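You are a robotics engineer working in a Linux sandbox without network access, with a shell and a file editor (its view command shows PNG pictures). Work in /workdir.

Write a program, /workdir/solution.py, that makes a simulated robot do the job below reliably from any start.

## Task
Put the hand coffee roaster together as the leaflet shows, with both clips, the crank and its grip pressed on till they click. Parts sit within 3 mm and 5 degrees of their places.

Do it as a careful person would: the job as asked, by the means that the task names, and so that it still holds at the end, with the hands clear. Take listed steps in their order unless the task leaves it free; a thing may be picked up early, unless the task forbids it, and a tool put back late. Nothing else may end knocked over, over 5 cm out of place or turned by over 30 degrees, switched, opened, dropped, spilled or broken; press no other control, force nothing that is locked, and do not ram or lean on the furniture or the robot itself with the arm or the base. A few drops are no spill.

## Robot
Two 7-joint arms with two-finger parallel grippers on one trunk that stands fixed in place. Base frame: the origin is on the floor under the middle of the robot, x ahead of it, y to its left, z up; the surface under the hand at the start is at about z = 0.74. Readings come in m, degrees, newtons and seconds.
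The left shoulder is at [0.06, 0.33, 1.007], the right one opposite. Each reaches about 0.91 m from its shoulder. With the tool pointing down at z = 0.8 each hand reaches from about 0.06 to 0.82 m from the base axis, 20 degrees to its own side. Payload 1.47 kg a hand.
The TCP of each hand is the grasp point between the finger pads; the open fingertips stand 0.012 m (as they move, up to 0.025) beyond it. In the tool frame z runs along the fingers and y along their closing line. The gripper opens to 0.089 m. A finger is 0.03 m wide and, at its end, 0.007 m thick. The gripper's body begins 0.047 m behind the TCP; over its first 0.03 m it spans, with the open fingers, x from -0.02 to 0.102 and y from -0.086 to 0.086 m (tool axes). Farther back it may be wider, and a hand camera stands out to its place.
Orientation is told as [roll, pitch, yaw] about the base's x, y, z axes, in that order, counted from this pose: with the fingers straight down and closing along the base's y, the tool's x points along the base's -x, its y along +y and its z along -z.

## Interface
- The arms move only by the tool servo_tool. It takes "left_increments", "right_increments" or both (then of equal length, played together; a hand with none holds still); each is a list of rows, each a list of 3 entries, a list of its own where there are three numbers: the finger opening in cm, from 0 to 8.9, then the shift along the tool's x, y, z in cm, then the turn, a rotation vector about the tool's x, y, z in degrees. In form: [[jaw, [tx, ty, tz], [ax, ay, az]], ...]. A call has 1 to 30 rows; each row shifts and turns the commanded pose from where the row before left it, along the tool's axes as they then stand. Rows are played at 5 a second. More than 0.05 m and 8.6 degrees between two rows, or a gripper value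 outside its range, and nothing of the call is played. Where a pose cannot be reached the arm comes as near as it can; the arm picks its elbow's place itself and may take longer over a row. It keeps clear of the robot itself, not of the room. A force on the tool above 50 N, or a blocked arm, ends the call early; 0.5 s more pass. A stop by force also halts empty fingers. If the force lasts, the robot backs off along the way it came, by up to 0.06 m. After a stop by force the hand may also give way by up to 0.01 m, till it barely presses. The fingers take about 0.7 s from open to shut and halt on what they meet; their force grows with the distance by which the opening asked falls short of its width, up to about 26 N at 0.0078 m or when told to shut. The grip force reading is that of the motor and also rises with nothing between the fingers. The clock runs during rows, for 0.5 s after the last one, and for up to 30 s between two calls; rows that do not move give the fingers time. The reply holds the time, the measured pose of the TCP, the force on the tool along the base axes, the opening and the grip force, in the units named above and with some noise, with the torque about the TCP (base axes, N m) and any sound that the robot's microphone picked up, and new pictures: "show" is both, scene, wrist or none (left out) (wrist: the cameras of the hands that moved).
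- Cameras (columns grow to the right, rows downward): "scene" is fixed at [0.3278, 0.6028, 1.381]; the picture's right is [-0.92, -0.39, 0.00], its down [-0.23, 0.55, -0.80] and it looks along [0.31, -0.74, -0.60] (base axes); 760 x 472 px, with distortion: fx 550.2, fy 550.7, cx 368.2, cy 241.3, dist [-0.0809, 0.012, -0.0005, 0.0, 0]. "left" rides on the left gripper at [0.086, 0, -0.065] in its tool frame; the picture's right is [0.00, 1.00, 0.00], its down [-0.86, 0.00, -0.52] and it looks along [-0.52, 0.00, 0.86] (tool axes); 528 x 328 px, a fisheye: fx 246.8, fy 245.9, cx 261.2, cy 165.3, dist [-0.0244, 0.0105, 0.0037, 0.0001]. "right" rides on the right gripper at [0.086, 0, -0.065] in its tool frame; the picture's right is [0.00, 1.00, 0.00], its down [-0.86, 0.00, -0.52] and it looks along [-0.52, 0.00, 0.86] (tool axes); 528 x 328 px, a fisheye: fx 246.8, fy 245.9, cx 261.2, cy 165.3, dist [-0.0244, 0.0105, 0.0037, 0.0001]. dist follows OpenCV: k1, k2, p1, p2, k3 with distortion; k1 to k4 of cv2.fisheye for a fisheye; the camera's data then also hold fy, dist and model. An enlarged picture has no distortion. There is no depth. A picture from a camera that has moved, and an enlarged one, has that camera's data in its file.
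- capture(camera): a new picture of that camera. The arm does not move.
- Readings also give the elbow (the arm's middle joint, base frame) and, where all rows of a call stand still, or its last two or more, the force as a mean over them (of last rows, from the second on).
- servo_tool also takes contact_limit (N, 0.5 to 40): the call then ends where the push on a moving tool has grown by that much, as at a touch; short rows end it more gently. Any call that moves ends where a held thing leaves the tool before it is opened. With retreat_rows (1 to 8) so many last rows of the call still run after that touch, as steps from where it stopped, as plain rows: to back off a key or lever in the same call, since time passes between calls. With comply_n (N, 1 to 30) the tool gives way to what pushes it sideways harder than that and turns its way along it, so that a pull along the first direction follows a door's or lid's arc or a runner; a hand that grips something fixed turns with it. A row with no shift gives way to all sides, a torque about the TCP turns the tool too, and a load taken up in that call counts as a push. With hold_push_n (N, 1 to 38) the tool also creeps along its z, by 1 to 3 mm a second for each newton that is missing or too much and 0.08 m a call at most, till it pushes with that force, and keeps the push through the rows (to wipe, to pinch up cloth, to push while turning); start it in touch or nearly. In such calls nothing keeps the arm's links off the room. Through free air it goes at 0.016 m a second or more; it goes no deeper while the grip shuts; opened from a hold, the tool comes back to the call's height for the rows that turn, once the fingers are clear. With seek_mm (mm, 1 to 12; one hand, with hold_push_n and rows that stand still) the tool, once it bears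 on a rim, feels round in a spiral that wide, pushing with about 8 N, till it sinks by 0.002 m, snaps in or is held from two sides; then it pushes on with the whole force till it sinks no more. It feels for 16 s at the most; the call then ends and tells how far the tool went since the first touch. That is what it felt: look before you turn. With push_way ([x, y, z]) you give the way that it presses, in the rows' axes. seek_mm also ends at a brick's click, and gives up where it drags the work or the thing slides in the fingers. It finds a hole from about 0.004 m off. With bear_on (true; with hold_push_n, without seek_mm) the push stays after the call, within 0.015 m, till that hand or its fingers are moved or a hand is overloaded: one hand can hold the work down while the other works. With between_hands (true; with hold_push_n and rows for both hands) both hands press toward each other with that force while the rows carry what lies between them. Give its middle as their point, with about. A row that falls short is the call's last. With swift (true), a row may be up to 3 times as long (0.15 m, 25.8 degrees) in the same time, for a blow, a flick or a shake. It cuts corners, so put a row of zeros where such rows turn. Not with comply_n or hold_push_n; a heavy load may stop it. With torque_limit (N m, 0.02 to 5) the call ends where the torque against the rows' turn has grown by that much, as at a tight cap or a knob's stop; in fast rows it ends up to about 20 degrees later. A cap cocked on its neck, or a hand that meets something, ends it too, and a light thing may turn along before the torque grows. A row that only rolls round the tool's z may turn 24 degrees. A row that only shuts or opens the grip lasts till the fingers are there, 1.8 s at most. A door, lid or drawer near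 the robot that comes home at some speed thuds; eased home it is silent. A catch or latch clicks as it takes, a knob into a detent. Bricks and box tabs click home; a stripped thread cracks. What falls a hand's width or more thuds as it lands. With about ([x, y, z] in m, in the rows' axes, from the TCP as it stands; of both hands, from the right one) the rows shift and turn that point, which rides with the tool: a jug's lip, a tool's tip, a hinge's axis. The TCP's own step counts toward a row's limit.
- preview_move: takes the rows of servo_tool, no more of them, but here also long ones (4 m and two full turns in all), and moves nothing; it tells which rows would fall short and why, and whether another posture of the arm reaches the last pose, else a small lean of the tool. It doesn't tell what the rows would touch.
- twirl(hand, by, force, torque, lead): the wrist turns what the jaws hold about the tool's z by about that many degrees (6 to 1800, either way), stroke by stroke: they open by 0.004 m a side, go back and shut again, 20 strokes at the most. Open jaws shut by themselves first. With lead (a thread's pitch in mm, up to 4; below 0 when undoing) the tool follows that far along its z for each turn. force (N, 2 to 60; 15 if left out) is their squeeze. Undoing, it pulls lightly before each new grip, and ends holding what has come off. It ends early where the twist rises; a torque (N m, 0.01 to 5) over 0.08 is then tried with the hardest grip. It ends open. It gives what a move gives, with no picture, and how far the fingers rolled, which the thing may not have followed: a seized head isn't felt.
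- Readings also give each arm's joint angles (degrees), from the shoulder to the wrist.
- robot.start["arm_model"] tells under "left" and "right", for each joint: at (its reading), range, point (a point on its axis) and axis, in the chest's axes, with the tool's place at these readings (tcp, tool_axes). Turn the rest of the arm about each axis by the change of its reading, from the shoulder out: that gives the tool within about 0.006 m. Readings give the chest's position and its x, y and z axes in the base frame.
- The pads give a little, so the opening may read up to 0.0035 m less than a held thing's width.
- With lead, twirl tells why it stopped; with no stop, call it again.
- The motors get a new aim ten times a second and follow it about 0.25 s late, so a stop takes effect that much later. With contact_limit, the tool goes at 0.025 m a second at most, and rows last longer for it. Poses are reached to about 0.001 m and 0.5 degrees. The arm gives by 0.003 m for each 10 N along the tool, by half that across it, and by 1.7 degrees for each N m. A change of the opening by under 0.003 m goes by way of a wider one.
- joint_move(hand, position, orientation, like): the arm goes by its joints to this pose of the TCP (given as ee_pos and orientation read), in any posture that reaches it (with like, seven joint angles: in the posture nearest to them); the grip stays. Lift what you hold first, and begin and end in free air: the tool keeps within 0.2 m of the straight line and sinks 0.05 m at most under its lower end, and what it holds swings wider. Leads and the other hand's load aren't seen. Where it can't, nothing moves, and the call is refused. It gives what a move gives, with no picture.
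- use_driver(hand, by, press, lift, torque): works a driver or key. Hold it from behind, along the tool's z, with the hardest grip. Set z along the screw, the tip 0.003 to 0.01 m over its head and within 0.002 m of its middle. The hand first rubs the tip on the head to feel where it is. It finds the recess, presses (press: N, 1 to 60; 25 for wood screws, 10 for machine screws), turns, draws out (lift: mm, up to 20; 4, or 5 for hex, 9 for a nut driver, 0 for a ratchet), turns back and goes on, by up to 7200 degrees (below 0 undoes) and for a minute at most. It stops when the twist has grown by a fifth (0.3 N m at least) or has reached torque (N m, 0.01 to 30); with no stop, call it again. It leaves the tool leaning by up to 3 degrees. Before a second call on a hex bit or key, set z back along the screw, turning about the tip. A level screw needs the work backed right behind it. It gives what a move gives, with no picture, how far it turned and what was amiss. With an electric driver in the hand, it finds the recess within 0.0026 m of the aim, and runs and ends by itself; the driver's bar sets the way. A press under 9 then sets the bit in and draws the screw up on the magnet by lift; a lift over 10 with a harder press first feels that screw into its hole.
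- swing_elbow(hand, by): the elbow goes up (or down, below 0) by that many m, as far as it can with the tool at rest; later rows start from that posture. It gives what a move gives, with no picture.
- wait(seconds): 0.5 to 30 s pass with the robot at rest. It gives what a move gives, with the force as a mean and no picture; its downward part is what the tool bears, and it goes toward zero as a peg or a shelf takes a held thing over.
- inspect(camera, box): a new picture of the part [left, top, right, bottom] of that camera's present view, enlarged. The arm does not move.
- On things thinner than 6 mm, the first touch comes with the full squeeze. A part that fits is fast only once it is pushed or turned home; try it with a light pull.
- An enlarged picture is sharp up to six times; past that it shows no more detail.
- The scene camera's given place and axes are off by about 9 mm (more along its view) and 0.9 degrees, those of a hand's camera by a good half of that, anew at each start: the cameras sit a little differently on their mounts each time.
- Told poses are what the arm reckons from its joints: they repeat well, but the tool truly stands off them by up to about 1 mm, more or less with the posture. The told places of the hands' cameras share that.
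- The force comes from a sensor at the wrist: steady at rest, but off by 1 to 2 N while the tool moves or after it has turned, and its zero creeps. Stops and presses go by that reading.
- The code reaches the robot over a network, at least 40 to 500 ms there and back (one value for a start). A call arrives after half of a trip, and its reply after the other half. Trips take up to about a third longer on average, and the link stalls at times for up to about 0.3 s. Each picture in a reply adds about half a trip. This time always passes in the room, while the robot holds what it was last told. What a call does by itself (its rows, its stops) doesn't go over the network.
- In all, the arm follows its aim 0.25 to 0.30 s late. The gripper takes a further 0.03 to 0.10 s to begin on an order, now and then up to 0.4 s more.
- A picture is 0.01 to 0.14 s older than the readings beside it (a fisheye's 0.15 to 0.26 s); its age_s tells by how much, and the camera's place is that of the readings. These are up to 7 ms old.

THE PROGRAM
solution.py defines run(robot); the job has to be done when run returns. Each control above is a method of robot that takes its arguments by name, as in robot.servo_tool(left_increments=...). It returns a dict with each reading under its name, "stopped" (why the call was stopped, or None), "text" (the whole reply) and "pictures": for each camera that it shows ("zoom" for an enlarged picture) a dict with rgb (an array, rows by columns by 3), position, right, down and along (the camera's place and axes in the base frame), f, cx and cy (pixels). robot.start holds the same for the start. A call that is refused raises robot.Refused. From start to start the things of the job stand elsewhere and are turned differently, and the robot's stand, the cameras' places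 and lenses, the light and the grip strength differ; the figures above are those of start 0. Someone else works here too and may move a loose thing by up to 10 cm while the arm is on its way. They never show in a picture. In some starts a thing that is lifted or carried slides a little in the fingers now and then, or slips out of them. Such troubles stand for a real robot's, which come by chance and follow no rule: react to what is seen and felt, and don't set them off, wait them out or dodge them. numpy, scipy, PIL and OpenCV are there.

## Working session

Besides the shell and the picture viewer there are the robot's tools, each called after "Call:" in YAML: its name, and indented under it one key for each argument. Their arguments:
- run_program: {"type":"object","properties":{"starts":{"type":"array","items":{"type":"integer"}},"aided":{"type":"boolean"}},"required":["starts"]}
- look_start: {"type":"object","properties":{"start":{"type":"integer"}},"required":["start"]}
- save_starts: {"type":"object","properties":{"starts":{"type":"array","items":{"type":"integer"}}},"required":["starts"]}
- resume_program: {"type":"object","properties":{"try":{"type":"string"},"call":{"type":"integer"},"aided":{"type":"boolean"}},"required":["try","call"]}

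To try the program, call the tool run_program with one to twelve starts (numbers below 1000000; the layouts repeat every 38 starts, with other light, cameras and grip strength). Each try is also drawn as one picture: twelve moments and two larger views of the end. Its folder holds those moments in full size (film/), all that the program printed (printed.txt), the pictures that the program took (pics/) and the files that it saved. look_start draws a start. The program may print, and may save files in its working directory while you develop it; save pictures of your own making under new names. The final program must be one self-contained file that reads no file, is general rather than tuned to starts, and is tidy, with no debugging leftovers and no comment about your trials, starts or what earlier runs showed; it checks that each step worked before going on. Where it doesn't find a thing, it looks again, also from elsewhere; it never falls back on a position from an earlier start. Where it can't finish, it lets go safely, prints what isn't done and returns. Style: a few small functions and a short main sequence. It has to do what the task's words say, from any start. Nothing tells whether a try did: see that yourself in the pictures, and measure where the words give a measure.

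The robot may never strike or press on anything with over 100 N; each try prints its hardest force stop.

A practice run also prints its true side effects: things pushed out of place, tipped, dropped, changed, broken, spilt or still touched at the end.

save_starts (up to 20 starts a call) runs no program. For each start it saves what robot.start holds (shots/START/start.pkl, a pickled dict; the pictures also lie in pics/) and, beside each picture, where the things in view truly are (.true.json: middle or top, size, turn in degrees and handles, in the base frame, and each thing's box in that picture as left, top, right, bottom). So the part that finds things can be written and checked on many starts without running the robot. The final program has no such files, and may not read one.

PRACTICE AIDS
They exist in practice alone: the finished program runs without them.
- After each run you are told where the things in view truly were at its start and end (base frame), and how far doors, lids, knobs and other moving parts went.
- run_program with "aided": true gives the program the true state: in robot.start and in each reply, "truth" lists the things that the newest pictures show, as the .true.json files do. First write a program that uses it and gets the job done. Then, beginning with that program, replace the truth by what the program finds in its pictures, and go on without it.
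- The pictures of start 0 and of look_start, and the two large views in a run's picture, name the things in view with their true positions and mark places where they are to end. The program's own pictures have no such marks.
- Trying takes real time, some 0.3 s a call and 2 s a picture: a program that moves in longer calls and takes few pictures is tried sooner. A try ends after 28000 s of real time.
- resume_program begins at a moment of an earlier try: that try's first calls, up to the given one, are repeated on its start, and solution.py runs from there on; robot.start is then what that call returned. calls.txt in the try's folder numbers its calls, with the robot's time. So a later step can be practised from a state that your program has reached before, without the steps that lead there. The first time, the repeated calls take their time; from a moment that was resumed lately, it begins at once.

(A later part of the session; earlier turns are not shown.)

```bash
cd /workdir && cat src/z_dev.py && cat dev2.py && cat t32.py && cat lg.sh mk.py judge.py sl.py
```

```text
# ================================================================ DEV ONLY
import pickle, time, sys, os, traceback, io
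np.set_printoptions(precision=1, suppress=True, linewidth=200)
_LOG = open('log.txt', 'w')
_S = {'n': 0, 'v': 0, 't': 0.0, 'truth': {}, 'bench': None}


def _log(*a):
    print(f"[{_S['n']} t={_S['t']:.0f} cpu={time.process_time():.0f}]", *a, file=_LOG, flush=True)


class _Proxy:
    def __init__(self, robot):
        self._r, self.start, self.Refused = robot, robot.start, robot.Refused
        self._truth(robot.start)

    def _truth(self, reply):
        _S['now'] = reply.get('truth') or _S.get('now')
        for t in reply.get('truth') or []:
            _S['truth'].setdefault(t['name'], []).append((_S['n'], t['centre'], t.get('yaw'), t.get('tilt')))

    def __getattr__(self, name):
        def call(**kw):
            try:
                reply = getattr(self._r, name)(**kw)
            except Exception as e:
                _S['n'] += 1
                _log(name, 'EXC', repr(e))
                raise
            _S['n'] += 1
            _S['t'] = reply.get('time_s', _S['t'])
            self._truth(reply)
            side = 'left' if 'left_increments' in kw or kw.get('hand') == 'left' or kw.get('camera') == 'left' else 'right'
            opts = {k: v for k, v in kw.items() if 'increments' not in k and k not in ('like', 'position', 'orientation')}
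            if name != 'inspect':
                rows = kw.get(f'{side}_increments') or []
                g = lambda k: np.array(reply.get(f'{side}_{k}'))
                extra = [l for l in reply['text'].split('\n') if l and not l.startswith(('left_', 'right_', 'time_s', 'chest', 'truth'))]
                extra = [l.replace('the commanded pose', '#').split('#')[0] for l in extra if 'joints allow' not in l]
                _S.setdefault('calls', []).append((_S['n'], name, side, rows, opts, reply['stopped'], g('ee_pos'), g('orientation')))
                _log(name[:5], side[0], len(rows), opts or '', 'p', 1000 * g('ee_pos'), g('orientation'), 'F', g('ft_force'),
                     'gap %.1f' % (1000 * g('finger_gap')), g('finger_force'), 'q', g('joint angles').round(), 'STOP' if reply['stopped'] else '', ' | '.join(extra)[:400])
            return reply
        return call


def _overlay(view, things, others, motion):
    im = (255 * (view.picture['rgb'][..., ::-1] / 255.) ** 0.7).astype(np.uint8).copy()
    for ts, colour in ((things, (255, 120, 0)), ([t.moved(motion) for t in things], (0, 0, 255))):
        p, _ = view.edges(ts, [o for o in others if o not in things])
        for u in view.pixels(p)[::2]:
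            cv2.circle(im, tuple(int(round(a * 16)) for a in u), 9, colour, -1, cv2.LINE_AA, 4)
    return im


_register = register


def register(views, things, others, spread, freedom, pivot=None):
    motion, support = _register(views, things, others, spread, freedom, pivot)
    who = sys._getframe(1).f_code.co_name
    if who in ('align', 'check_seated', 'centre_drum', 'calibrate_on_base') or who == 'tie' and len(views) > 1:
        _S['v'] += 1
        piv = shift(*things[0].middle)
        if views:
            _log('  REG', _S['v'], who, things[0].shape.name, len(things), 'moved', offset(inv(piv) @ motion @ piv), 'at', apply(motion, things[0].middle), 'sup %.2f' % support)
            cv2.imwrite(f"reg{_S['v']:03d}.jpg", np.hstack([cv2.resize(_overlay(v, things, others, motion), (528, 528)) for v in views[:2]]))
    return motion, support


_look = Hand.look
_VIEWS = open('views.pkl', 'wb')


def _look2(self, point, radius):
    view = _look(self, point, radius)
    pic = dict(view.picture)
    pic['rgb'] = cv2.imencode('.png', pic['rgb'])[1]
    b = _S['bench']
    pickle.dump(dict(n=_S['n'], who=sys._getframe(1).f_code.co_name, side=self.side, pic=pic, gap=self.gap, correction=self.correction, grasp=self.grasp,
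                     held=b.things.index(self.held) if self.held in b.things else None, truth=_S['now'],
                     things=[(t.shape.name, t.pose.copy(), b.things.index(t.holder) if t.holder else None) for t in b.things]), _VIEWS)
    _VIEWS.flush()
    return view


Hand.look = _look2
_bench_init = Bench.__init__


def _bench_init2(self, robot):
    _bench_init(self, robot)
    _S['bench'] = self


Bench.__init__ = _bench_init2
_PARTS = {p.name: p for p in (*KIT, STAND, SHIELD, DRUM)}


def _snapshot(tag):
    b = _S['bench']
    state = dict(things=[(t.shape.name, t.pose, b.things.index(t.holder) if t.holder else None) for t in b.things], astray=[t.astray for t in b.things], ground=b.ground.astype(np.float16), table=b.table,
                 corr=[h.correction for h in b.hands], opening=[h.opening for h in b.hands], n=_S['n'], tag=tag)
    pickle.dump(state, open(f"state{_S['n']:04d}.pkl", 'wb'))
    _log('=====', tag)


def _restore(robot, path):
    state, b = pickle.load(open(path, 'rb')), Bench(robot)
    b.things = [Thing(_PARTS[n], p) for n, p, _ in state['things']]
    for t, (_, _, h) in zip(b.things, state['things']):
        t.holder = None if h is None else b.things[h]
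    for t, a in zip(b.things, state['astray']):
        t.astray = a
    b.base, b.ground, b.table = b.one(BASE), state['ground'].astype(np.float32), state['table']
    for h, c, o in zip(b.hands, state['corr'], state['opening']):
        h.correction, h.opening = c, o
    _S['n'] = state['n']
    return b, state['tag']


def _traced(f, before=None, after=None):
    def g(*a, **k):
        if before:
            before(*a, **k)
        out = f(*a, **k)
        if after:
            after(out, *a, **k)
        return out
    return g


_NAMES = {'base': BASE, 'pan': PAN, 'cup': CUP, 'wick': WICK, 'flame': RING, 'lid': LID, 'stand': STAND, 'shield': SHIELD, 'bearing': BEARING,
          'steel drum': DRUM, 'crank grip': GRIP, 'keeper clip': CLIP, 'roaster crank': CRANK}


def _true(part):
    out = []
    for t in _S['now'] or []:
        if 'mill' not in t['name'] and any(k in t['name'] and p is part for k, p in _NAMES.items()):
            c = 1000 * np.array(t['centre'])
            thing = Thing(part, shift(*c) @ turn(z=t['yaw'] + 90 * (part is DRUM)) @ shift(*-part.middle))
            thing.tilt = abs(t['tilt'] - 90 * (part is DRUM))
            out.append(thing)
    return out


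def _tell_truth(bench, thing):
    c = _true(thing.shape)
    if c:
        t = min(c, key=lambda t: norm(t.middle - thing.middle))
        _log('  TRUE', thing.shape.name, 'minus believed', t.middle - thing.middle, 'tilt', t.tilt, 'yaw', round(heading(t.pose)), round(heading(thing.pose)))


def _trouble(self, text):
    Exception.__init__(self, text)
    _log('  TROUBLE', '<'.join(f.name for f in traceback.extract_stack()[-2:-7:-1] if f.name != 'g'), ':', text)
    print(_S['n'], text)


Trouble.__init__ = _trouble
_appraise = appraise


def appraise(views, thing, others, reach=3):
    score, pose = _appraise(views, thing, others, reach)
    who = [f.name for f in traceback.extract_stack()[-2:-6:-1] if f.name[0] != '<' and f.name != 'g'][0]
    if who != 'find' or len(views) < 4 or score > 0.27:
        _S['v'] += 1
        _log('  APP', _S['v'], who, thing.shape.name, len(views), 'views %.2f at' % score, apply(pose, thing.shape.middle), 'up %.2f' % pose[2, 2], 'moved', apply(pose, thing.shape.middle) - thing.middle)
        if 0 < len(views) < 4:
            cv2.imwrite(f"reg{_S['v']:03d}.jpg", np.hstack([cv2.resize(_overlay(v, [thing], others, pose @ inv(thing.pose)), (528, 528)) for v in views[:2]]))
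    return score, pose


check_seated = _traced(check_seated, None, lambda o, b, h, s, t: _log('  astray', t.astray))
insert = _traced(insert, None, lambda o, b, h, s: _log('  inserted; short %.1f' % o, 'clicked', h.clicked))
align = _traced(align, None, lambda o, b, h, s: _log('  GOAL', o[:3, 3], offset(o @ DOWN)[3:], 'slide', offset(h.grasp @ inv(h.taken))))
locate = _traced(locate, lambda b, t, *a: _log('  LOCATE', t.shape.name, t.middle, 'true', [(c.middle, c.tilt) for c in _true(t.shape)]), lambda o, b, t, *a: _tell_truth(b, t))
relay = _traced(relay, lambda b, t, *a: _log('  RELAY', t.shape.name), lambda o, b, t, *a: _tell_truth(b, t))
fit_part = _traced(fit_part, None, lambda o, b, s, t, a: _tell_truth(b, t))
do_step = _traced(do_step, lambda b, s, *a: _snapshot(([i for i, x in enumerate(LEAFLET) if x is s][0], s.part.name)))
take_stock = _traced(take_stock, None, lambda o, b: [(_log('  stock', t.shape.name, t.middle, round(heading(t.pose))), _tell_truth(b, t)) for t in b.things])
set_up_base = _traced(set_up_base, None, lambda o, b, a: _log('  corr', [offset(h.correction).round(2).tolist() for h in b.hands], 'base', b.base.pose[:3, 3], heading(b.base.pose)))
pick_up = _traced(pick_up, lambda b, t, c: _log('  plan', t.shape.name, c.hand.side, 'w', c.width, 'grasp', offset(inv(c.grasp) @ DOWN), 'posture', np.array(c.hand.posture(c.pick))))
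_run = run


def run(robot):
    robot = _Proxy(robot)
    try:
        if _RESUME:
            bench, (k, _) = _restore(robot, _RESUME)
            for step in LEAFLET[k:_UNTIL]:
                do_step(bench, step)
        else:
            _run(robot)
    except Exception:
        print(traceback.format_exc()[-900:])
    finally:
        pickle.dump(_S['truth'], open('truth.pkl', 'wb'))
        pickle.dump(_S.get('calls'), open('calls.pkl', 'wb'))
        _log('END')
import pickle,glob,time,json,os
for f in sorted(glob.glob('/workdir/src/[a-h]_*.py')): exec(compile(open(f).read(),f,'exec'))
from mont import mont
np.set_printoptions(precision=2,suppress=True,linewidth=170)
def draw(view,things,others=(),s=1,gamma=.7,color=(0,0,255),im=None):
    if im is None: im=cv2.resize((255*(view.picture['rgb'][...,::-1]/255.)**gamma).astype(np.uint8),None,fx=s,fy=s,interpolation=cv2.INTER_CUBIC)
    if things:
        p,t=view.edges(things,others)
        for u in (view.pixels(p)+.5)*s-.5: cv2.circle(im,tuple(int(round(a*16)) for a in u),10,color,-1,cv2.LINE_AA,4)
    return im
NAMES={'base':BASE,'pan':PAN,'cup':CUP,'wick':WICK,'flame':RING,'lid':LID,'stand':STAND,'shield':SHIELD,'bearing':BEARING,'steel drum':DRUM,'keeper clip':CLIP,'roaster crank':CRANK}
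def as_thing(t):
    k=[k for k in NAMES if k in t['name']]
    if not k or 'mill' in t['name']: return None
    p=NAMES[k[0]];c=1000*np.array(t['centre']);return Thing(p,shift(c[0],c[1],740+{STAND:6,SHIELD:6,DRUM:33}.get(p,0))@turn(z=t['yaw']+90*(p is DRUM))@shift(-p.middle[0]))
def truth(s):
    out={}
    for f in glob.glob(f'/workdir/shots/{s}/pics/*.true.json'):
        for t in json.load(open(f))['things']:
            if as_thing(t): out[(t['name'],tuple(t['centre']))]=as_thing(t)
    return list(out.values())
def tiles(j,s):
    g,C=pickle.load(open('/workdir/fing2.pkl','rb'));L=pickle.load(open(f'/workdir/runs/007_start{s}/log.pkl','rb'))
    return [View(l['pic'],1000*l['gap'],nudge(C[2*j+(l['side']=='right')])) for l in L if l['name']=='tile']
PARTS={p.name:p for p in (*KIT,STAND,SHIELD,DRUM)}
def load_views(run):
    out=[];f=open(f'/workdir/runs/{run}/views.pkl','rb')
    while True:
        try: d=pickle.load(f)
        except EOFError: return out
        pic=dict(d['pic']);pic['rgb']=cv2.imdecode(pic['rgb'],1)
        v=View(pic,d['gap'],d['correction']);v.run=run;v.n,v.who,v.side,v.gap,v.grasp=d['n'],d['who'],d['side'],d['gap'],d['grasp']
        v.things=[Thing(PARTS[n],p) for n,p,_ in d['things']]
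        for t,(_,_,h) in zip(v.things,d['things']): t.holder=None if h is None else v.things[h]
        v.held=None if d['held'] is None else v.things[d['held']]
        out.append(v)
def load_state(run,k=0):
    return pickle.load(open(sorted(glob.glob(f'/workdir/runs/{run}/state*.pkl'))[k],'rb'))
def grid(ims,n=3,path='/workdir/v/a.png'):
    ims=list(ims);ims+=[np.zeros_like(ims[0])]*(-len(ims)%n)
    cv2.imwrite(path,np.vstack([np.hstack(ims[k:k+n]) for k in range(0,len(ims),n)]))
exec(open('dev2.py').read())
class FakeRobot:
    def __init__(s,start=0): s.start=pickle.load(open(f'/workdir/shots/{start}/start.pkl','rb'))
def restore(path):
    state,b=pickle.load(open(path,'rb')),Bench(FakeRobot())
    b.things=[Thing(PARTS[n],p) for n,p,_ in state['things']]
    for t,(_,_,h) in zip(b.things,state['things']): t.holder=None if h is None else b.things[h]
    b.base,b.ground=b.things[0],state['ground'].astype(np.float32)
    return b,state['tag']
def show(bench,path='/workdir/v/a.png'):
    h=bench.heights([]);im=cv2.applyColorMap(np.clip((h-740)*2,0,255).astype(np.uint8),cv2.COLORMAP_JET)
    for t in bench.things:
        c=cells_at(t.middle);cv2.putText(im,t.shape.name[:5],(int(c[0])+8,int(c[1])),0,.4,(255,255,255))
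    return im
if __name__=='__main__':
    ims=[]
    for run,k in (('011_start18',12),('011_start4',13)):
        b,tag=restore(sorted(glob.glob(f'runs/{run}/state*.pkl'))[k]);ims.append(show(b))
        thing=min((t for t in b.things if t.shape is CLIP and t.holder is not b.base),key=lambda t:t.middle[0])
        print(tag,thing.middle,heading(thing.pose),b.base.pose[:3,3],heading(b.base.pose))
        heights=b.heights([thing]);maps=[(m,widened(heights,m)) for m in (1.5,4.5,9,18)]
        for w,poses,costs in grasps(CLIP):
            end=(thing.pose@CLIP.symmetries)[:,None]@poses;c=crowding(end,w,SLACK,maps)
            print(w,len(poses),'free',np.isfinite(c).sum(),[np.isfinite(c+h.strain(end)).sum() for h in b.hands])
    grid(ims,2)
#!/bin/bash
# lg.sh run from to : compact log
awk -v a=$2 -v b=$3 '{n=substr($1,2)+0} n>=a && n<=b' /workdir/runs/$1/log.txt | sed -e 's/ cpu=[0-9]*//' -e "s/'push_way.*]}/}/" -e 's/the force on the tool changed by as much as was asked/touch/' -e 's/  */ /g' -e 's/\[ /[/g' -e "s/'contact_limit'/cl/" | (if [ -z "$Q" ]; then sed "s@ q \[[^]]*\]@@"; else cat; fi) | cut -c1-${W:-190}
import sys,cv2,numpy as np
# mk.py n run:k run:k ... -> v/a.png of reg overlays
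n=int(sys.argv[1]);ims=[]
for a in sys.argv[2:]:
    r,ks=a.split(':')
    for k in ks.split(','):
        im=cv2.imread(f'/workdir/runs/{r}/reg{int(k):03d}.jpg');cv2.putText(im,f'{r[-2:]}:{k}',(5,20),0,.6,(0,255,255),2);ims.append(im)
ims+=[np.zeros_like(ims[0])]*(-len(ims)%n)
cv2.imwrite('/workdir/v/a.png',np.vstack([np.hstack(ims[k:k+n]) for k in range(0,len(ims),n)]))
import pickle,sys,glob,numpy as np
# judge.py run-prefix : final true offsets of each part from its place (aided runs)
NOM={'chaff pan':[(0,0,21)],'brass burner cup':[(0,0,28)],'felt wick pad':[(0,0,25.5)],'black flame ring':[(0,0,43)],'snuffer lid':[(0,0,54.5)],
'red drum stand':[(62,0,66),(-62,0,66)],'copper wind shield':[(0,35.4,36),(0,-35.4,36)],'brass bearing block':[(62,0,106),(-62,0,106)],'pierced steel drum':[(8.7,0,107)],
'black keeper clip':[(62,0,122.5),(-62,0,122.5)],'roaster crank':[(91.2,0,89)]}
def last(T,k): n=T[k][-1][0];return [x for x in T[k] if x[0]==n]
for d in sorted(glob.glob(f'/workdir/runs/{sys.argv[1]}_start*'),key=lambda d:int(d.split('start')[-1])):
    try: T=pickle.load(open(d+'/truth.pkl','rb'))
    except Exception: continue
    row=[]
    for k,ps in NOM.items():
        for n,c,y,t in last(T,k) if k in T else []:
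            b=[x for x in T['iron roaster base'] if x[0]<=n][-1];a=np.radians(b[2]);v=1000*(np.array(c)-b[1])
            r=np.array([v[0]*np.cos(a)+v[1]*np.sin(a),-v[0]*np.sin(a)+v[1]*np.cos(a),1000*c[2]-740]);e=min((r-p for p in ps),key=np.linalg.norm)
            row.append(f"{k.split()[-1][:5]} {np.linalg.norm(e):.1f}"+('!' if np.linalg.norm(e)>2.5 else ''))
    print(d.split('start')[-1].rjust(2),' '.join(row))
import sys,re,glob
for d in sorted(glob.glob(f'/workdir/runs/{sys.argv[1]}_start*'),key=lambda d:int(d.split('start')[-1])):
    out=[];last=None;n=0
    for l in open(d+'/log.txt'):
        if '=====' in l: name=l.split("'")[1].split()[-1][:4];n=0
        if 'GOAL' in l: last=[float(x) for x in re.findall(r'-?\d+\.?\d*',l.split('slide')[1])];n+=1
        if 'inserted' in l: out.append(f"{name} {last[0]:.0f},{last[2]:.0f},{last[4]:.0f}°"+(f" x{n-1}" if n>2 else ''))
    print(d.split('start')[-1],'|'.join(out).replace('-0','0'))
```

```bash
cd /workdir && W=210 ./lg.sh 014_start6 540 575
```

```text
[540 t=1371] servo r 30 p [600.9 -163. 906.9] [0.2 -0.2 -158.5] F [-0.2 -0.1 0.1] gap 28.1 0.1 
[541 t=1373] servo r 9 p [703.2 -72.9 825.2] [0. 0.2 -113.3] F [-0.2 -0.2 -0.2] gap 28.1 0.0 
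[542 t=1373] APP 179 confirm crank 1 views 0.44 at [697.1 -91.2 752.7] up 1.00 moved [-0.2 -0.4 -0.1]
[543 t=1375] servo r 2 p [704.1 -75.5 792. ] [0.1 -0.3 -112.8] F [-0.5 -0.3 0. ] gap 28.1 0.0 
[544 t=1377] servo r 6 {cl: 5} p [703.7 -74.6 770.1] [0. 0.2 -112.8] F [0.1 -0.2 -0.2] gap 28.1 0.1 
[545 t=1378] servo r 2 p [703.9 -74.8 770.3] [0.1 -0.3 -113.3] F [0.1 0.1 -0.1] gap 28.1 0.1 
[546 t=1379] servo r 2 p [704. -75. 770.4] [0.1 -0.3 -113.3] F [0.3 0. -0.2] gap 20.1 27.8 
[547 t=1381] servo r 4 p [703.8 -75. 824.6] [0. -0.3 -113.3] F [0.3 0.1 0. ] gap 20.1 27.3 
[548 t=1383] servo r 29 p [602.8 -52.4 920.8] [0.1 0.1 -79.7] F [-0.2 0.6 0.5] gap 0.0 23.0 STOP stopped in row 9 (right hand): the held thing left the tool; 
[548 t=1383] TROUBLE check_hold<travel<set_down<relay : the crank has slipped out of the fingers
[549 t=1384] servo r 2 p [603.4 -52.9 920.7] [0.1 0. -79.7] F [0.4 -0.3 -0.2] gap 24.1 0.2 
[550 t=1386] servo r 5 p [603.1 -52.5 976. ] [0.1 0. -79.7] F [-0.1 -0.4 0.1] gap 24.1 0.1 
[550 t=1386] LOCATE base [538.8 -102. 753.9] true [(array([538., -102., 754.]), 0)]
[551 t=1390] servo r 13 p [509.9 -132. 954.7] [0.1 0.1 -20. ] F [-0.3 -0.6 -0.5] gap 88.8 0.0 
[553 t=1397] servo r 30 p [531.2 -130.4 954.9] [0. -0.3 140.5] F [0.4 0. -0.2] gap 88.8 0.0 
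[554 t=1399] servo r 6 p [533.3 -130.8 954.7] [0. -0.3 119.9] F [0.1 -0.1 -0.2] gap 88.8 0.0 
[555 t=1399] APP 180 locate base 2 views 0.48 at [538.3 -107.9 807.9] up 1.00 moved [-0.3 0.2 0.4]
[555 t=1399] TRUE base minus believed [-0.4 -0.2 -0.3] tilt 0 yaw -91 -92
[555 t=1399] LOCATE crank [606. -69.7 903.1] true [(array([648., -11., 765.]), 28)]
[556 t=1406] servo r 21 p [600.4 -40.6 954.7] [0.1 -0.2 -119.8] F [0.2 0.2 0. ] gap 88.8 0.0 
[557 t=1406] APP 181 locate crank 1 views 0.00 at [598.4 -62.7 903.1] up 1.00 moved [-7.6 7. 0. ]
[557 t=1406] APP 182 locate crank 1 views 0.00 at [695.9 -94.8 752.8] up 1.00 moved [-1.1 -3.5 0. ]
[557 t=1406] APP 183 find crank 1 views 0.00 at [598.3 -65.6 903.1] up 1.00 moved [-0.1 -2.9 -0. ]
[557 t=1406] APP 184 find crank 1 views 0.00 at [575.9 -1.6 765.6] up -0.20 moved [-0.1 0.4 -0. ]
[557 t=1406] APP 185 find crank 1 views 0.35 at [609.9 80. 748.6] up -0.00 moved [-0.1 0. -0. ]
[557 t=1406] APP 186 find crank 1 views 0.34 at [611.8 51.8 748.6] up -0.00 moved [-0.2 -0.2 -0. ]
[557 t=1406] APP 187 find crank 1 views 0.00 at [579. -15.5 765.6] up -0.20 moved [-3. 0.5 0. ]
[557 t=1406] APP 188 find crank 1 views 0.37 at [649.9 -12.3 753.1] up 1.00 moved [-0.1 -0.3 -0. ]
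[557 t=1406] APP 189 find crank 1 views 0.01 at [540.1 -15. 747.9] up -0.20 moved [0.1 1. -0. ]
[557 t=1406] APP 190 find crank 1 views 0.24 at [644.4 3.3 748.6] up -0.00 moved [-1.6 3.3 -0. ]
[558 t=1434] servo r 7 p [654.5 33. 934.9] [0.1 15.2 -120.4] F [0.2 -0.2 0.3] gap 88.8 0.0 
[559 t=1434] APP 191 find crank 1 views 0.17 at [647.6 -13.3 753.1] up 1.00 moved [-2.2 -0.9 0. ]
[560 t=1439] servo r 19 p [311.8 -420.5 1001.3] [0.1 -0.1 -164.8] F [0.3 -0.3 0.1] gap 88.8 0.0 
[561 t=1443] servo l 18 p [618.4 102.4 955.5] [0. 0.1 -110. ] F [-0.1 -0.4 0. ] gap 88.4 0.0 
[563 t=1449] servo l 24 p [614.3 33.7 935.2] [-0.1 15. 120.1] F [-0.2 0. 0.1] gap 88.4 0.1 
[565 t=1454] servo l 18 p [581. 109.8 954.1] [-0.4 0.2 20.1] F [-0.1 -0.4 0.3] gap 88.4 0.1 
[566 t=1454] APP 192 find crank 3 views 0.18 at [610.5 81.5 748.5] up -0.00 moved [0.6 1.4 -0.1]
[567 t=1456] servo l 5 p [581.9 81.4 955.8] [0.1 -0.2 19.8] F [0.2 -0.5 0.1] gap 88.4 0.1 
[569 t=1463] servo l 30 p [604.1 81.1 956. ] [0. -0.1 -140.4] F [-0.1 -0.4 0. ] gap 88.4 0.0 
[570 t=1465] servo l 6 p [606.8 80.6 954.8] [-0.2 -0.1 -119.9] F [0. -0.2 0.1] gap 88.4 0.1 
[571 t=1465] APP 193 find crank 2 views 0.13 at [611.9 52.5 748.5] up -0.00 moved [0.1 0.6 -0. ]
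[572 t=1472] servo l 30 p [403. 238.3 1034.6] [-0.1 -0.2 46.7] F [-0.2 0.2 0. ] gap 88.4 0.1 
[573 t=1475] servo l 9 p [361.4 270.4 1050.7] [0.1 -0.2 8.8] F [-0.1 -0.3 0.2] gap 88.4 0.1 
[575 t=1478] servo l 12 p [621.2 263.8 1048.8] [0.1 0.2 13.2] F [-0.2 -0.4 0.4] gap 88.4 0.1 
```

```bash
cd /workdir && W=210 ./lg.sh 014_start11 466 506
```

```text
[466 t=1084] APP 151 confirm crank 1 views 0.43 at [577.5 -110.2 753.4] up 1.00 moved [0. -0.8 -0.1]
[467 t=1086] servo r 2 p [577.6 -123.1 793.7] [0.3 -10. 90.1] F [0. 0.6 0. ] gap 28.0 0.1 
[468 t=1088] servo r 6 {cl: 5} p [577.2 -123.1 772.3] [-0.1 -10.2 90.2] F [0.3 -0.3 0.2] gap 28.0 0.0 
[469 t=1089] servo r 2 p [578. -123.7 771.4] [-0.1 -10.2 90.2] F [0.4 -0.4 0.4] gap 28.0 0.1 
[470 t=1090] servo r 2 p [578. -123.7 771.4] [-0.1 -10.2 90.2] F [0.3 -0.3 0.3] gap 20.0 27.8 
[471 t=1092] servo r 4 p [577.3 -123.3 826.3] [-0.1 -10.1 90.2] F [0.1 -0.2 0.3] gap 20.0 27.9 
[472 t=1097] servo r 30 p [577.3 -128.7 834.7] [-48.7 -1.3 -179.7] F [0.1 -0.5 0.4] gap 0.0 22.6 STOP stopped in row 23 (right hand): the held thing left the tool; 
[472 t=1097] TROUBLE check_hold<travel<mount<fit_part : the crank has slipped out of the fingers
[473 t=1099] servo r 2 p [576.9 -127.7 834.7] [-48.7 -1.3 -179.6] F [-0.2 0.1 0.4] gap 24.0 0.0 
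[474 t=1100] servo r 5 p [576.8 -127.9 889.6] [-48.7 -1.3 -179.6] F [-0.5 -0.2 0.3] gap 24.0 0.0 
[474 t=1100] LOCATE base [569.6 43.5 754. ] true [(array([570., 44., 754.]), 0)]
[475 t=1104] servo r 15 p [309.3 -418.6 1001.8] [-0.1 -0.1 -168.5] F [0.6 0.2 0.1] gap 24.0 0.0 
[476 t=1108] joint r 0 {'hand': 'right'} p [310.3 -419.7 1000.4] [-0.1 -0.2 -168. ] F [0.6 0.1 0.1] gap 24.0 0.0 
[477 t=1112] servo l 17 p [564.4 71.8 954.8] [-0.2 -0.1 -120.1] F [0. -0.1 -0.2] gap 88.4 0.1 
[479 t=1118] servo l 21 p [564. 14.7 954.4] [-0.1 0. 120.1] F [0. 0.1 -0.4] gap 88.4 0.0 
[481 t=1123] servo l 19 p [540.6 73.6 954.3] [0. -0.1 20.1] F [0.4 -0.6 -0.3] gap 88.4 0.0 
[482 t=1123] APP 152 locate base 3 views 0.41 at [569.8 37.2 808.1] up 1.00 moved [0.1 0.2 0.6]
[482 t=1123] APP 153 find base 3 views 0.42 at [569.8 37.2 808.5] up 1.00 moved [-0. -0. 0.3]
[482 t=1123] APP 154 find base 3 views 0.41 at [569.7 37.2 807.7] up 1.00 moved [4.1 0.5 0.6]
[482 t=1123] APP 155 find base 3 views 0.13 at [556. 134.8 806.9] up 1.00 moved [-2.9 -0.5 -0.1]
[483 t=1155] servo l 6 p [544.2 52.1 955.5] [-0.1 0. 10.1] F [0.3 -0.4 -0.1] gap 88.4 0.0 
[485 t=1160] servo l 19 p [578.3 14.5 955.6] [0.2 -0.2 109.9] F [-0.2 -0.1 -0.4] gap 88.4 0.0 
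[487 t=1166] servo l 23 p [564.4 65.7 955.3] [0.1 0. -120.2] F [-0.1 -0.1 -0.3] gap 88.4 0.2 
[488 t=1166] APP 156 find base 3 views 0.46 at [570. 37.3 808.7] up 1.00 moved [0.2 0.2 0.2]
[488 t=1166] APP 157 find base 3 views 0.46 at [570. 37.4 808.2] up 1.00 moved [0.3 0.2 0.5]
[488 t=1166] TRUE base minus believed [0.2 0.1 -1.1] tilt 0 yaw -89 -88
[488 t=1166] LOCATE crank [566.8 -113.6 821.7] true [(array([576., -86., 749.]), 90)]
[489 t=1176] servo l 16 p [309.5 419.1 1000.1] [0. -0.1 -72.7] F [-0.2 -0.2 -0.5] gap 88.4 0.0 
[490 t=1183] servo r 30 p [539. -143.6 955.4] [0.1 -0.1 -20.2] F [-0.3 -0.4 0.5] gap 88.8 0.0 
[491 t=1185] servo r 3 p [538.9 -143.9 955.5] [0.1 -0.1 -20.3] F [-0.1 -0.4 0.5] gap 88.8 0.1 
[493 t=1190] servo r 19 p [561.2 -84.9 955.1] [0.2 0. -119.8] F [0.3 0.3 0.4] gap 88.8 0.0 
[495 t=1195] servo r 21 p [560.8 -142.4 955.8] [-0.2 0. 120.2] F [0.5 0.3 0.3] gap 88.8 0.1 
[496 t=1195] APP 158 locate crank 3 views 0.00 at [571.5 -113.5 821.7] up 0.65 moved [4.7 0.1 0. ]
[496 t=1195] APP 159 locate crank 3 views 0.03 at [584.9 -105.2 753.4] up 1.00 moved [6.9 5. 0. ]
[496 t=1195] APP 160 find crank 3 views 0.05 at [586.6 -103.7 753.4] up 1.00 moved [1.7 1.5 -0. ]
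[496 t=1195] APP 161 find crank 3 views 0.41 at [576.3 -85.9 748.7] up -0.00 moved [-1.7 0.1 0.2]
[496 t=1195] APP 162 find crank 3 views 0.26 at [590. -80.5 748.5] up -0.00 moved [-0. -0.5 -0.1]
[496 t=1195] APP 163 find crank 3 views 0.00 at [316.8 -167.5 748.6] up -0.00 moved [-1.2 -1.5 0. ]
[496 t=1195] APP 164 find crank 3 views 0.00 at [729.7 -229.3 765.6] up -0.20 moved [-0.3 2.7 0. ]
[496 t=1195] APP 165 find crank 3 views 0.00 at [736.3 -230.5 765.6] up -0.20 moved [0.3 1.5 -0. ]
[496 t=1195] APP 166 find crank 3 views 0.17 at [572. -71.3 753.1] up 1.00 moved [-0. 0.7 -0. ]
[496 t=1195] APP 167 find crank 3 views 0.06 at [669.8 -102.4 747.8] up -0.20 moved [-0.2 -0.4 -0.1]
[497 t=1227] servo r 5 p [571.5 -114.7 954.5] [0.5 -0.1 119.8] F [0.4 0.2 0.6] gap 88.8 0.1 
[499 t=1232] servo r 21 p [570.9 -56.9 954. ] [0.2 0. -120.2] F [0.3 0.5 0.1] gap 88.8 0.0 
[501 t=1237] servo r 19 p [547.1 -115.8 956. ] [0.3 -0.2 -20. ] F [-0.4 -0.5 0.3] gap 88.8 0.1 
[502 t=1237] APP 168 find crank 3 views 0.43 at [576. -86. 749.1] up -0.00 moved [-0.3 -0.1 0.3]
[502 t=1237] TRUE crank minus believed [-0. -0. -0.1] tilt 90 yaw 115 115
[502 t=1237] RELAY crank
[502 t=1237] TROUBLE relay<take<fit_part : the fingers do not get at the crank
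[502 t=1237] LOCATE base [569.8 43.9 755.1] true [(array([570., 44., 754.]), 0)]
[503 t=1254] servo r 15 p [310.5 -420.3 1000.8] [-0.2 -0.1 -79.7] F [0.2 -0.2 0.4] gap 88.8 0.2 
[504 t=1258] servo l 17 p [564.5 73.5 954.4] [0. 0.2 -119.7] F [-0.2 -0.3 -0.2] gap 88.4 0.0 
[506 t=1264] servo l 21 p [564.3 14.8 954.4] [0.1 0.1 119.9] F [-0.2 -0.1 -0.5] gap 88.4 0.0 
```

```bash
cd /workdir && grep -h -B3 "slipped" runs/01[234]_start*/log.txt | cut -c1-260 | head -60
```

```text
[470 t=1090 cpu=212] servo r 2  p [ 578.  -123.7  771.4] [ -0.1 -10.2  90.2] F [ 0.3 -0.3  0.3] gap 20.0 27.8 q [-109.  -54.  117.  106.   68.   62.   67.]  
[471 t=1092 cpu=212] servo r 4  p [ 577.3 -123.3  826.3] [ -0.1 -10.1  90.2] F [ 0.1 -0.2  0.3] gap 20.0 27.9 q [-106.  -50.  111.  106.   63.   67.   70.]  
[472 t=1097 cpu=212] servo r 30  p [ 577.3 -128.7  834.7] [ -48.7   -1.3 -179.7] F [ 0.1 -0.5  0.4] gap 0.0 22.6 q [-134.  -38.  131.  110.   82.   79.  -44.] STOP stopped in row 23 (right hand): the held thing left the tool; 
[472 t=1097 cpu=212]   TROUBLE check_hold<travel<mount<fit_part : the crank has slipped out of the fingers
--
[546 t=1379 cpu=362] servo r 2  p [704.  -75.  770.4] [   0.1   -0.3 -113.3] F [ 0.3  0.  -0.2] gap 20.1 27.8 q [ 14.  60.  15.  59. -15.  63. -39.]  
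[547 t=1381 cpu=362] servo r 4  p [703.8 -75.  824.6] [   0.    -0.3 -113.3] F [0.3 0.1 0. ] gap 20.1 27.3 q [ 14.  56.  15.  57. -14.  69. -39.]  
[548 t=1383 cpu=362] servo r 29  p [602.8 -52.4 920.8] [  0.1   0.1 -79.7] F [-0.2  0.6  0.5] gap 0.0 23.0 q [  8.  32.  25.  85. -14.  67. -65.] STOP stopped in row 9 (right hand): the held thing left the tool; 
[548 t=1383 cpu=362]   TROUBLE check_hold<travel<set_down<relay : the crank has slipped out of the fingers
--
[217 t=634 cpu=146] servo l 2  p [528.1 145.8 773.8] [  0.2  -0.1 149.8] F [ 0.  -0.2  0. ] gap 51.5 0.1 q [-15.  29.  37. 120. -28.  40.  10.]  
[218 t=636 cpu=146] servo l 2  p [527.8 145.7 773.7] [ -0.3  -0.2 149.8] F [-0.2 -0.1  0. ] gap 44.0 24.6 q [-14.  29.  37. 120. -28.  40.  11.]  
[219 t=638 cpu=146] servo l 4  p [527.8 146.4 828.6] [  0.2  -0.1 149.9] F [ 0.1 -0.1 -0.1] gap 0.0 19.8 q [-18.  22.  42. 119. -20.  46.   6.] STOP stopped in row 4 (left hand): the held thing left the tool; 
[219 t=638 cpu=146]   TROUBLE check_hold<pick_up<take<fit_part : the burner cup has slipped out of the fingers
--
[467 t=1151 cpu=212] servo l 2  p [ 374.1 -119.3  769.7] [  0.    0.1 142.3] F [ 0.1 -0.1  0. ] gap 23.2 0.0 q [ 40.  32.  16. 110. -14.  40.  26.]  
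[468 t=1152 cpu=212] servo l 2  p [ 374.  -119.3  769.7] [  0.    0.  142.8] F [-0.1 -0.1 -0.3] gap 14.9 25.1 q [ 40.  32.  16. 110. -13.  40.  27.]  
[469 t=1154 cpu=212] servo l 4  p [ 374.  -119.3  824.2] [  0.    0.1 142.7] F [ 0.2  0.1 -0.5] gap 0.0 17.9 q [ 38.  26.  18. 109. -11.  47.  25.]  
[469 t=1154 cpu=212]   TROUBLE check_hold<pick_up<take<fit_part : the bearing block has slipped out of the fingers
```

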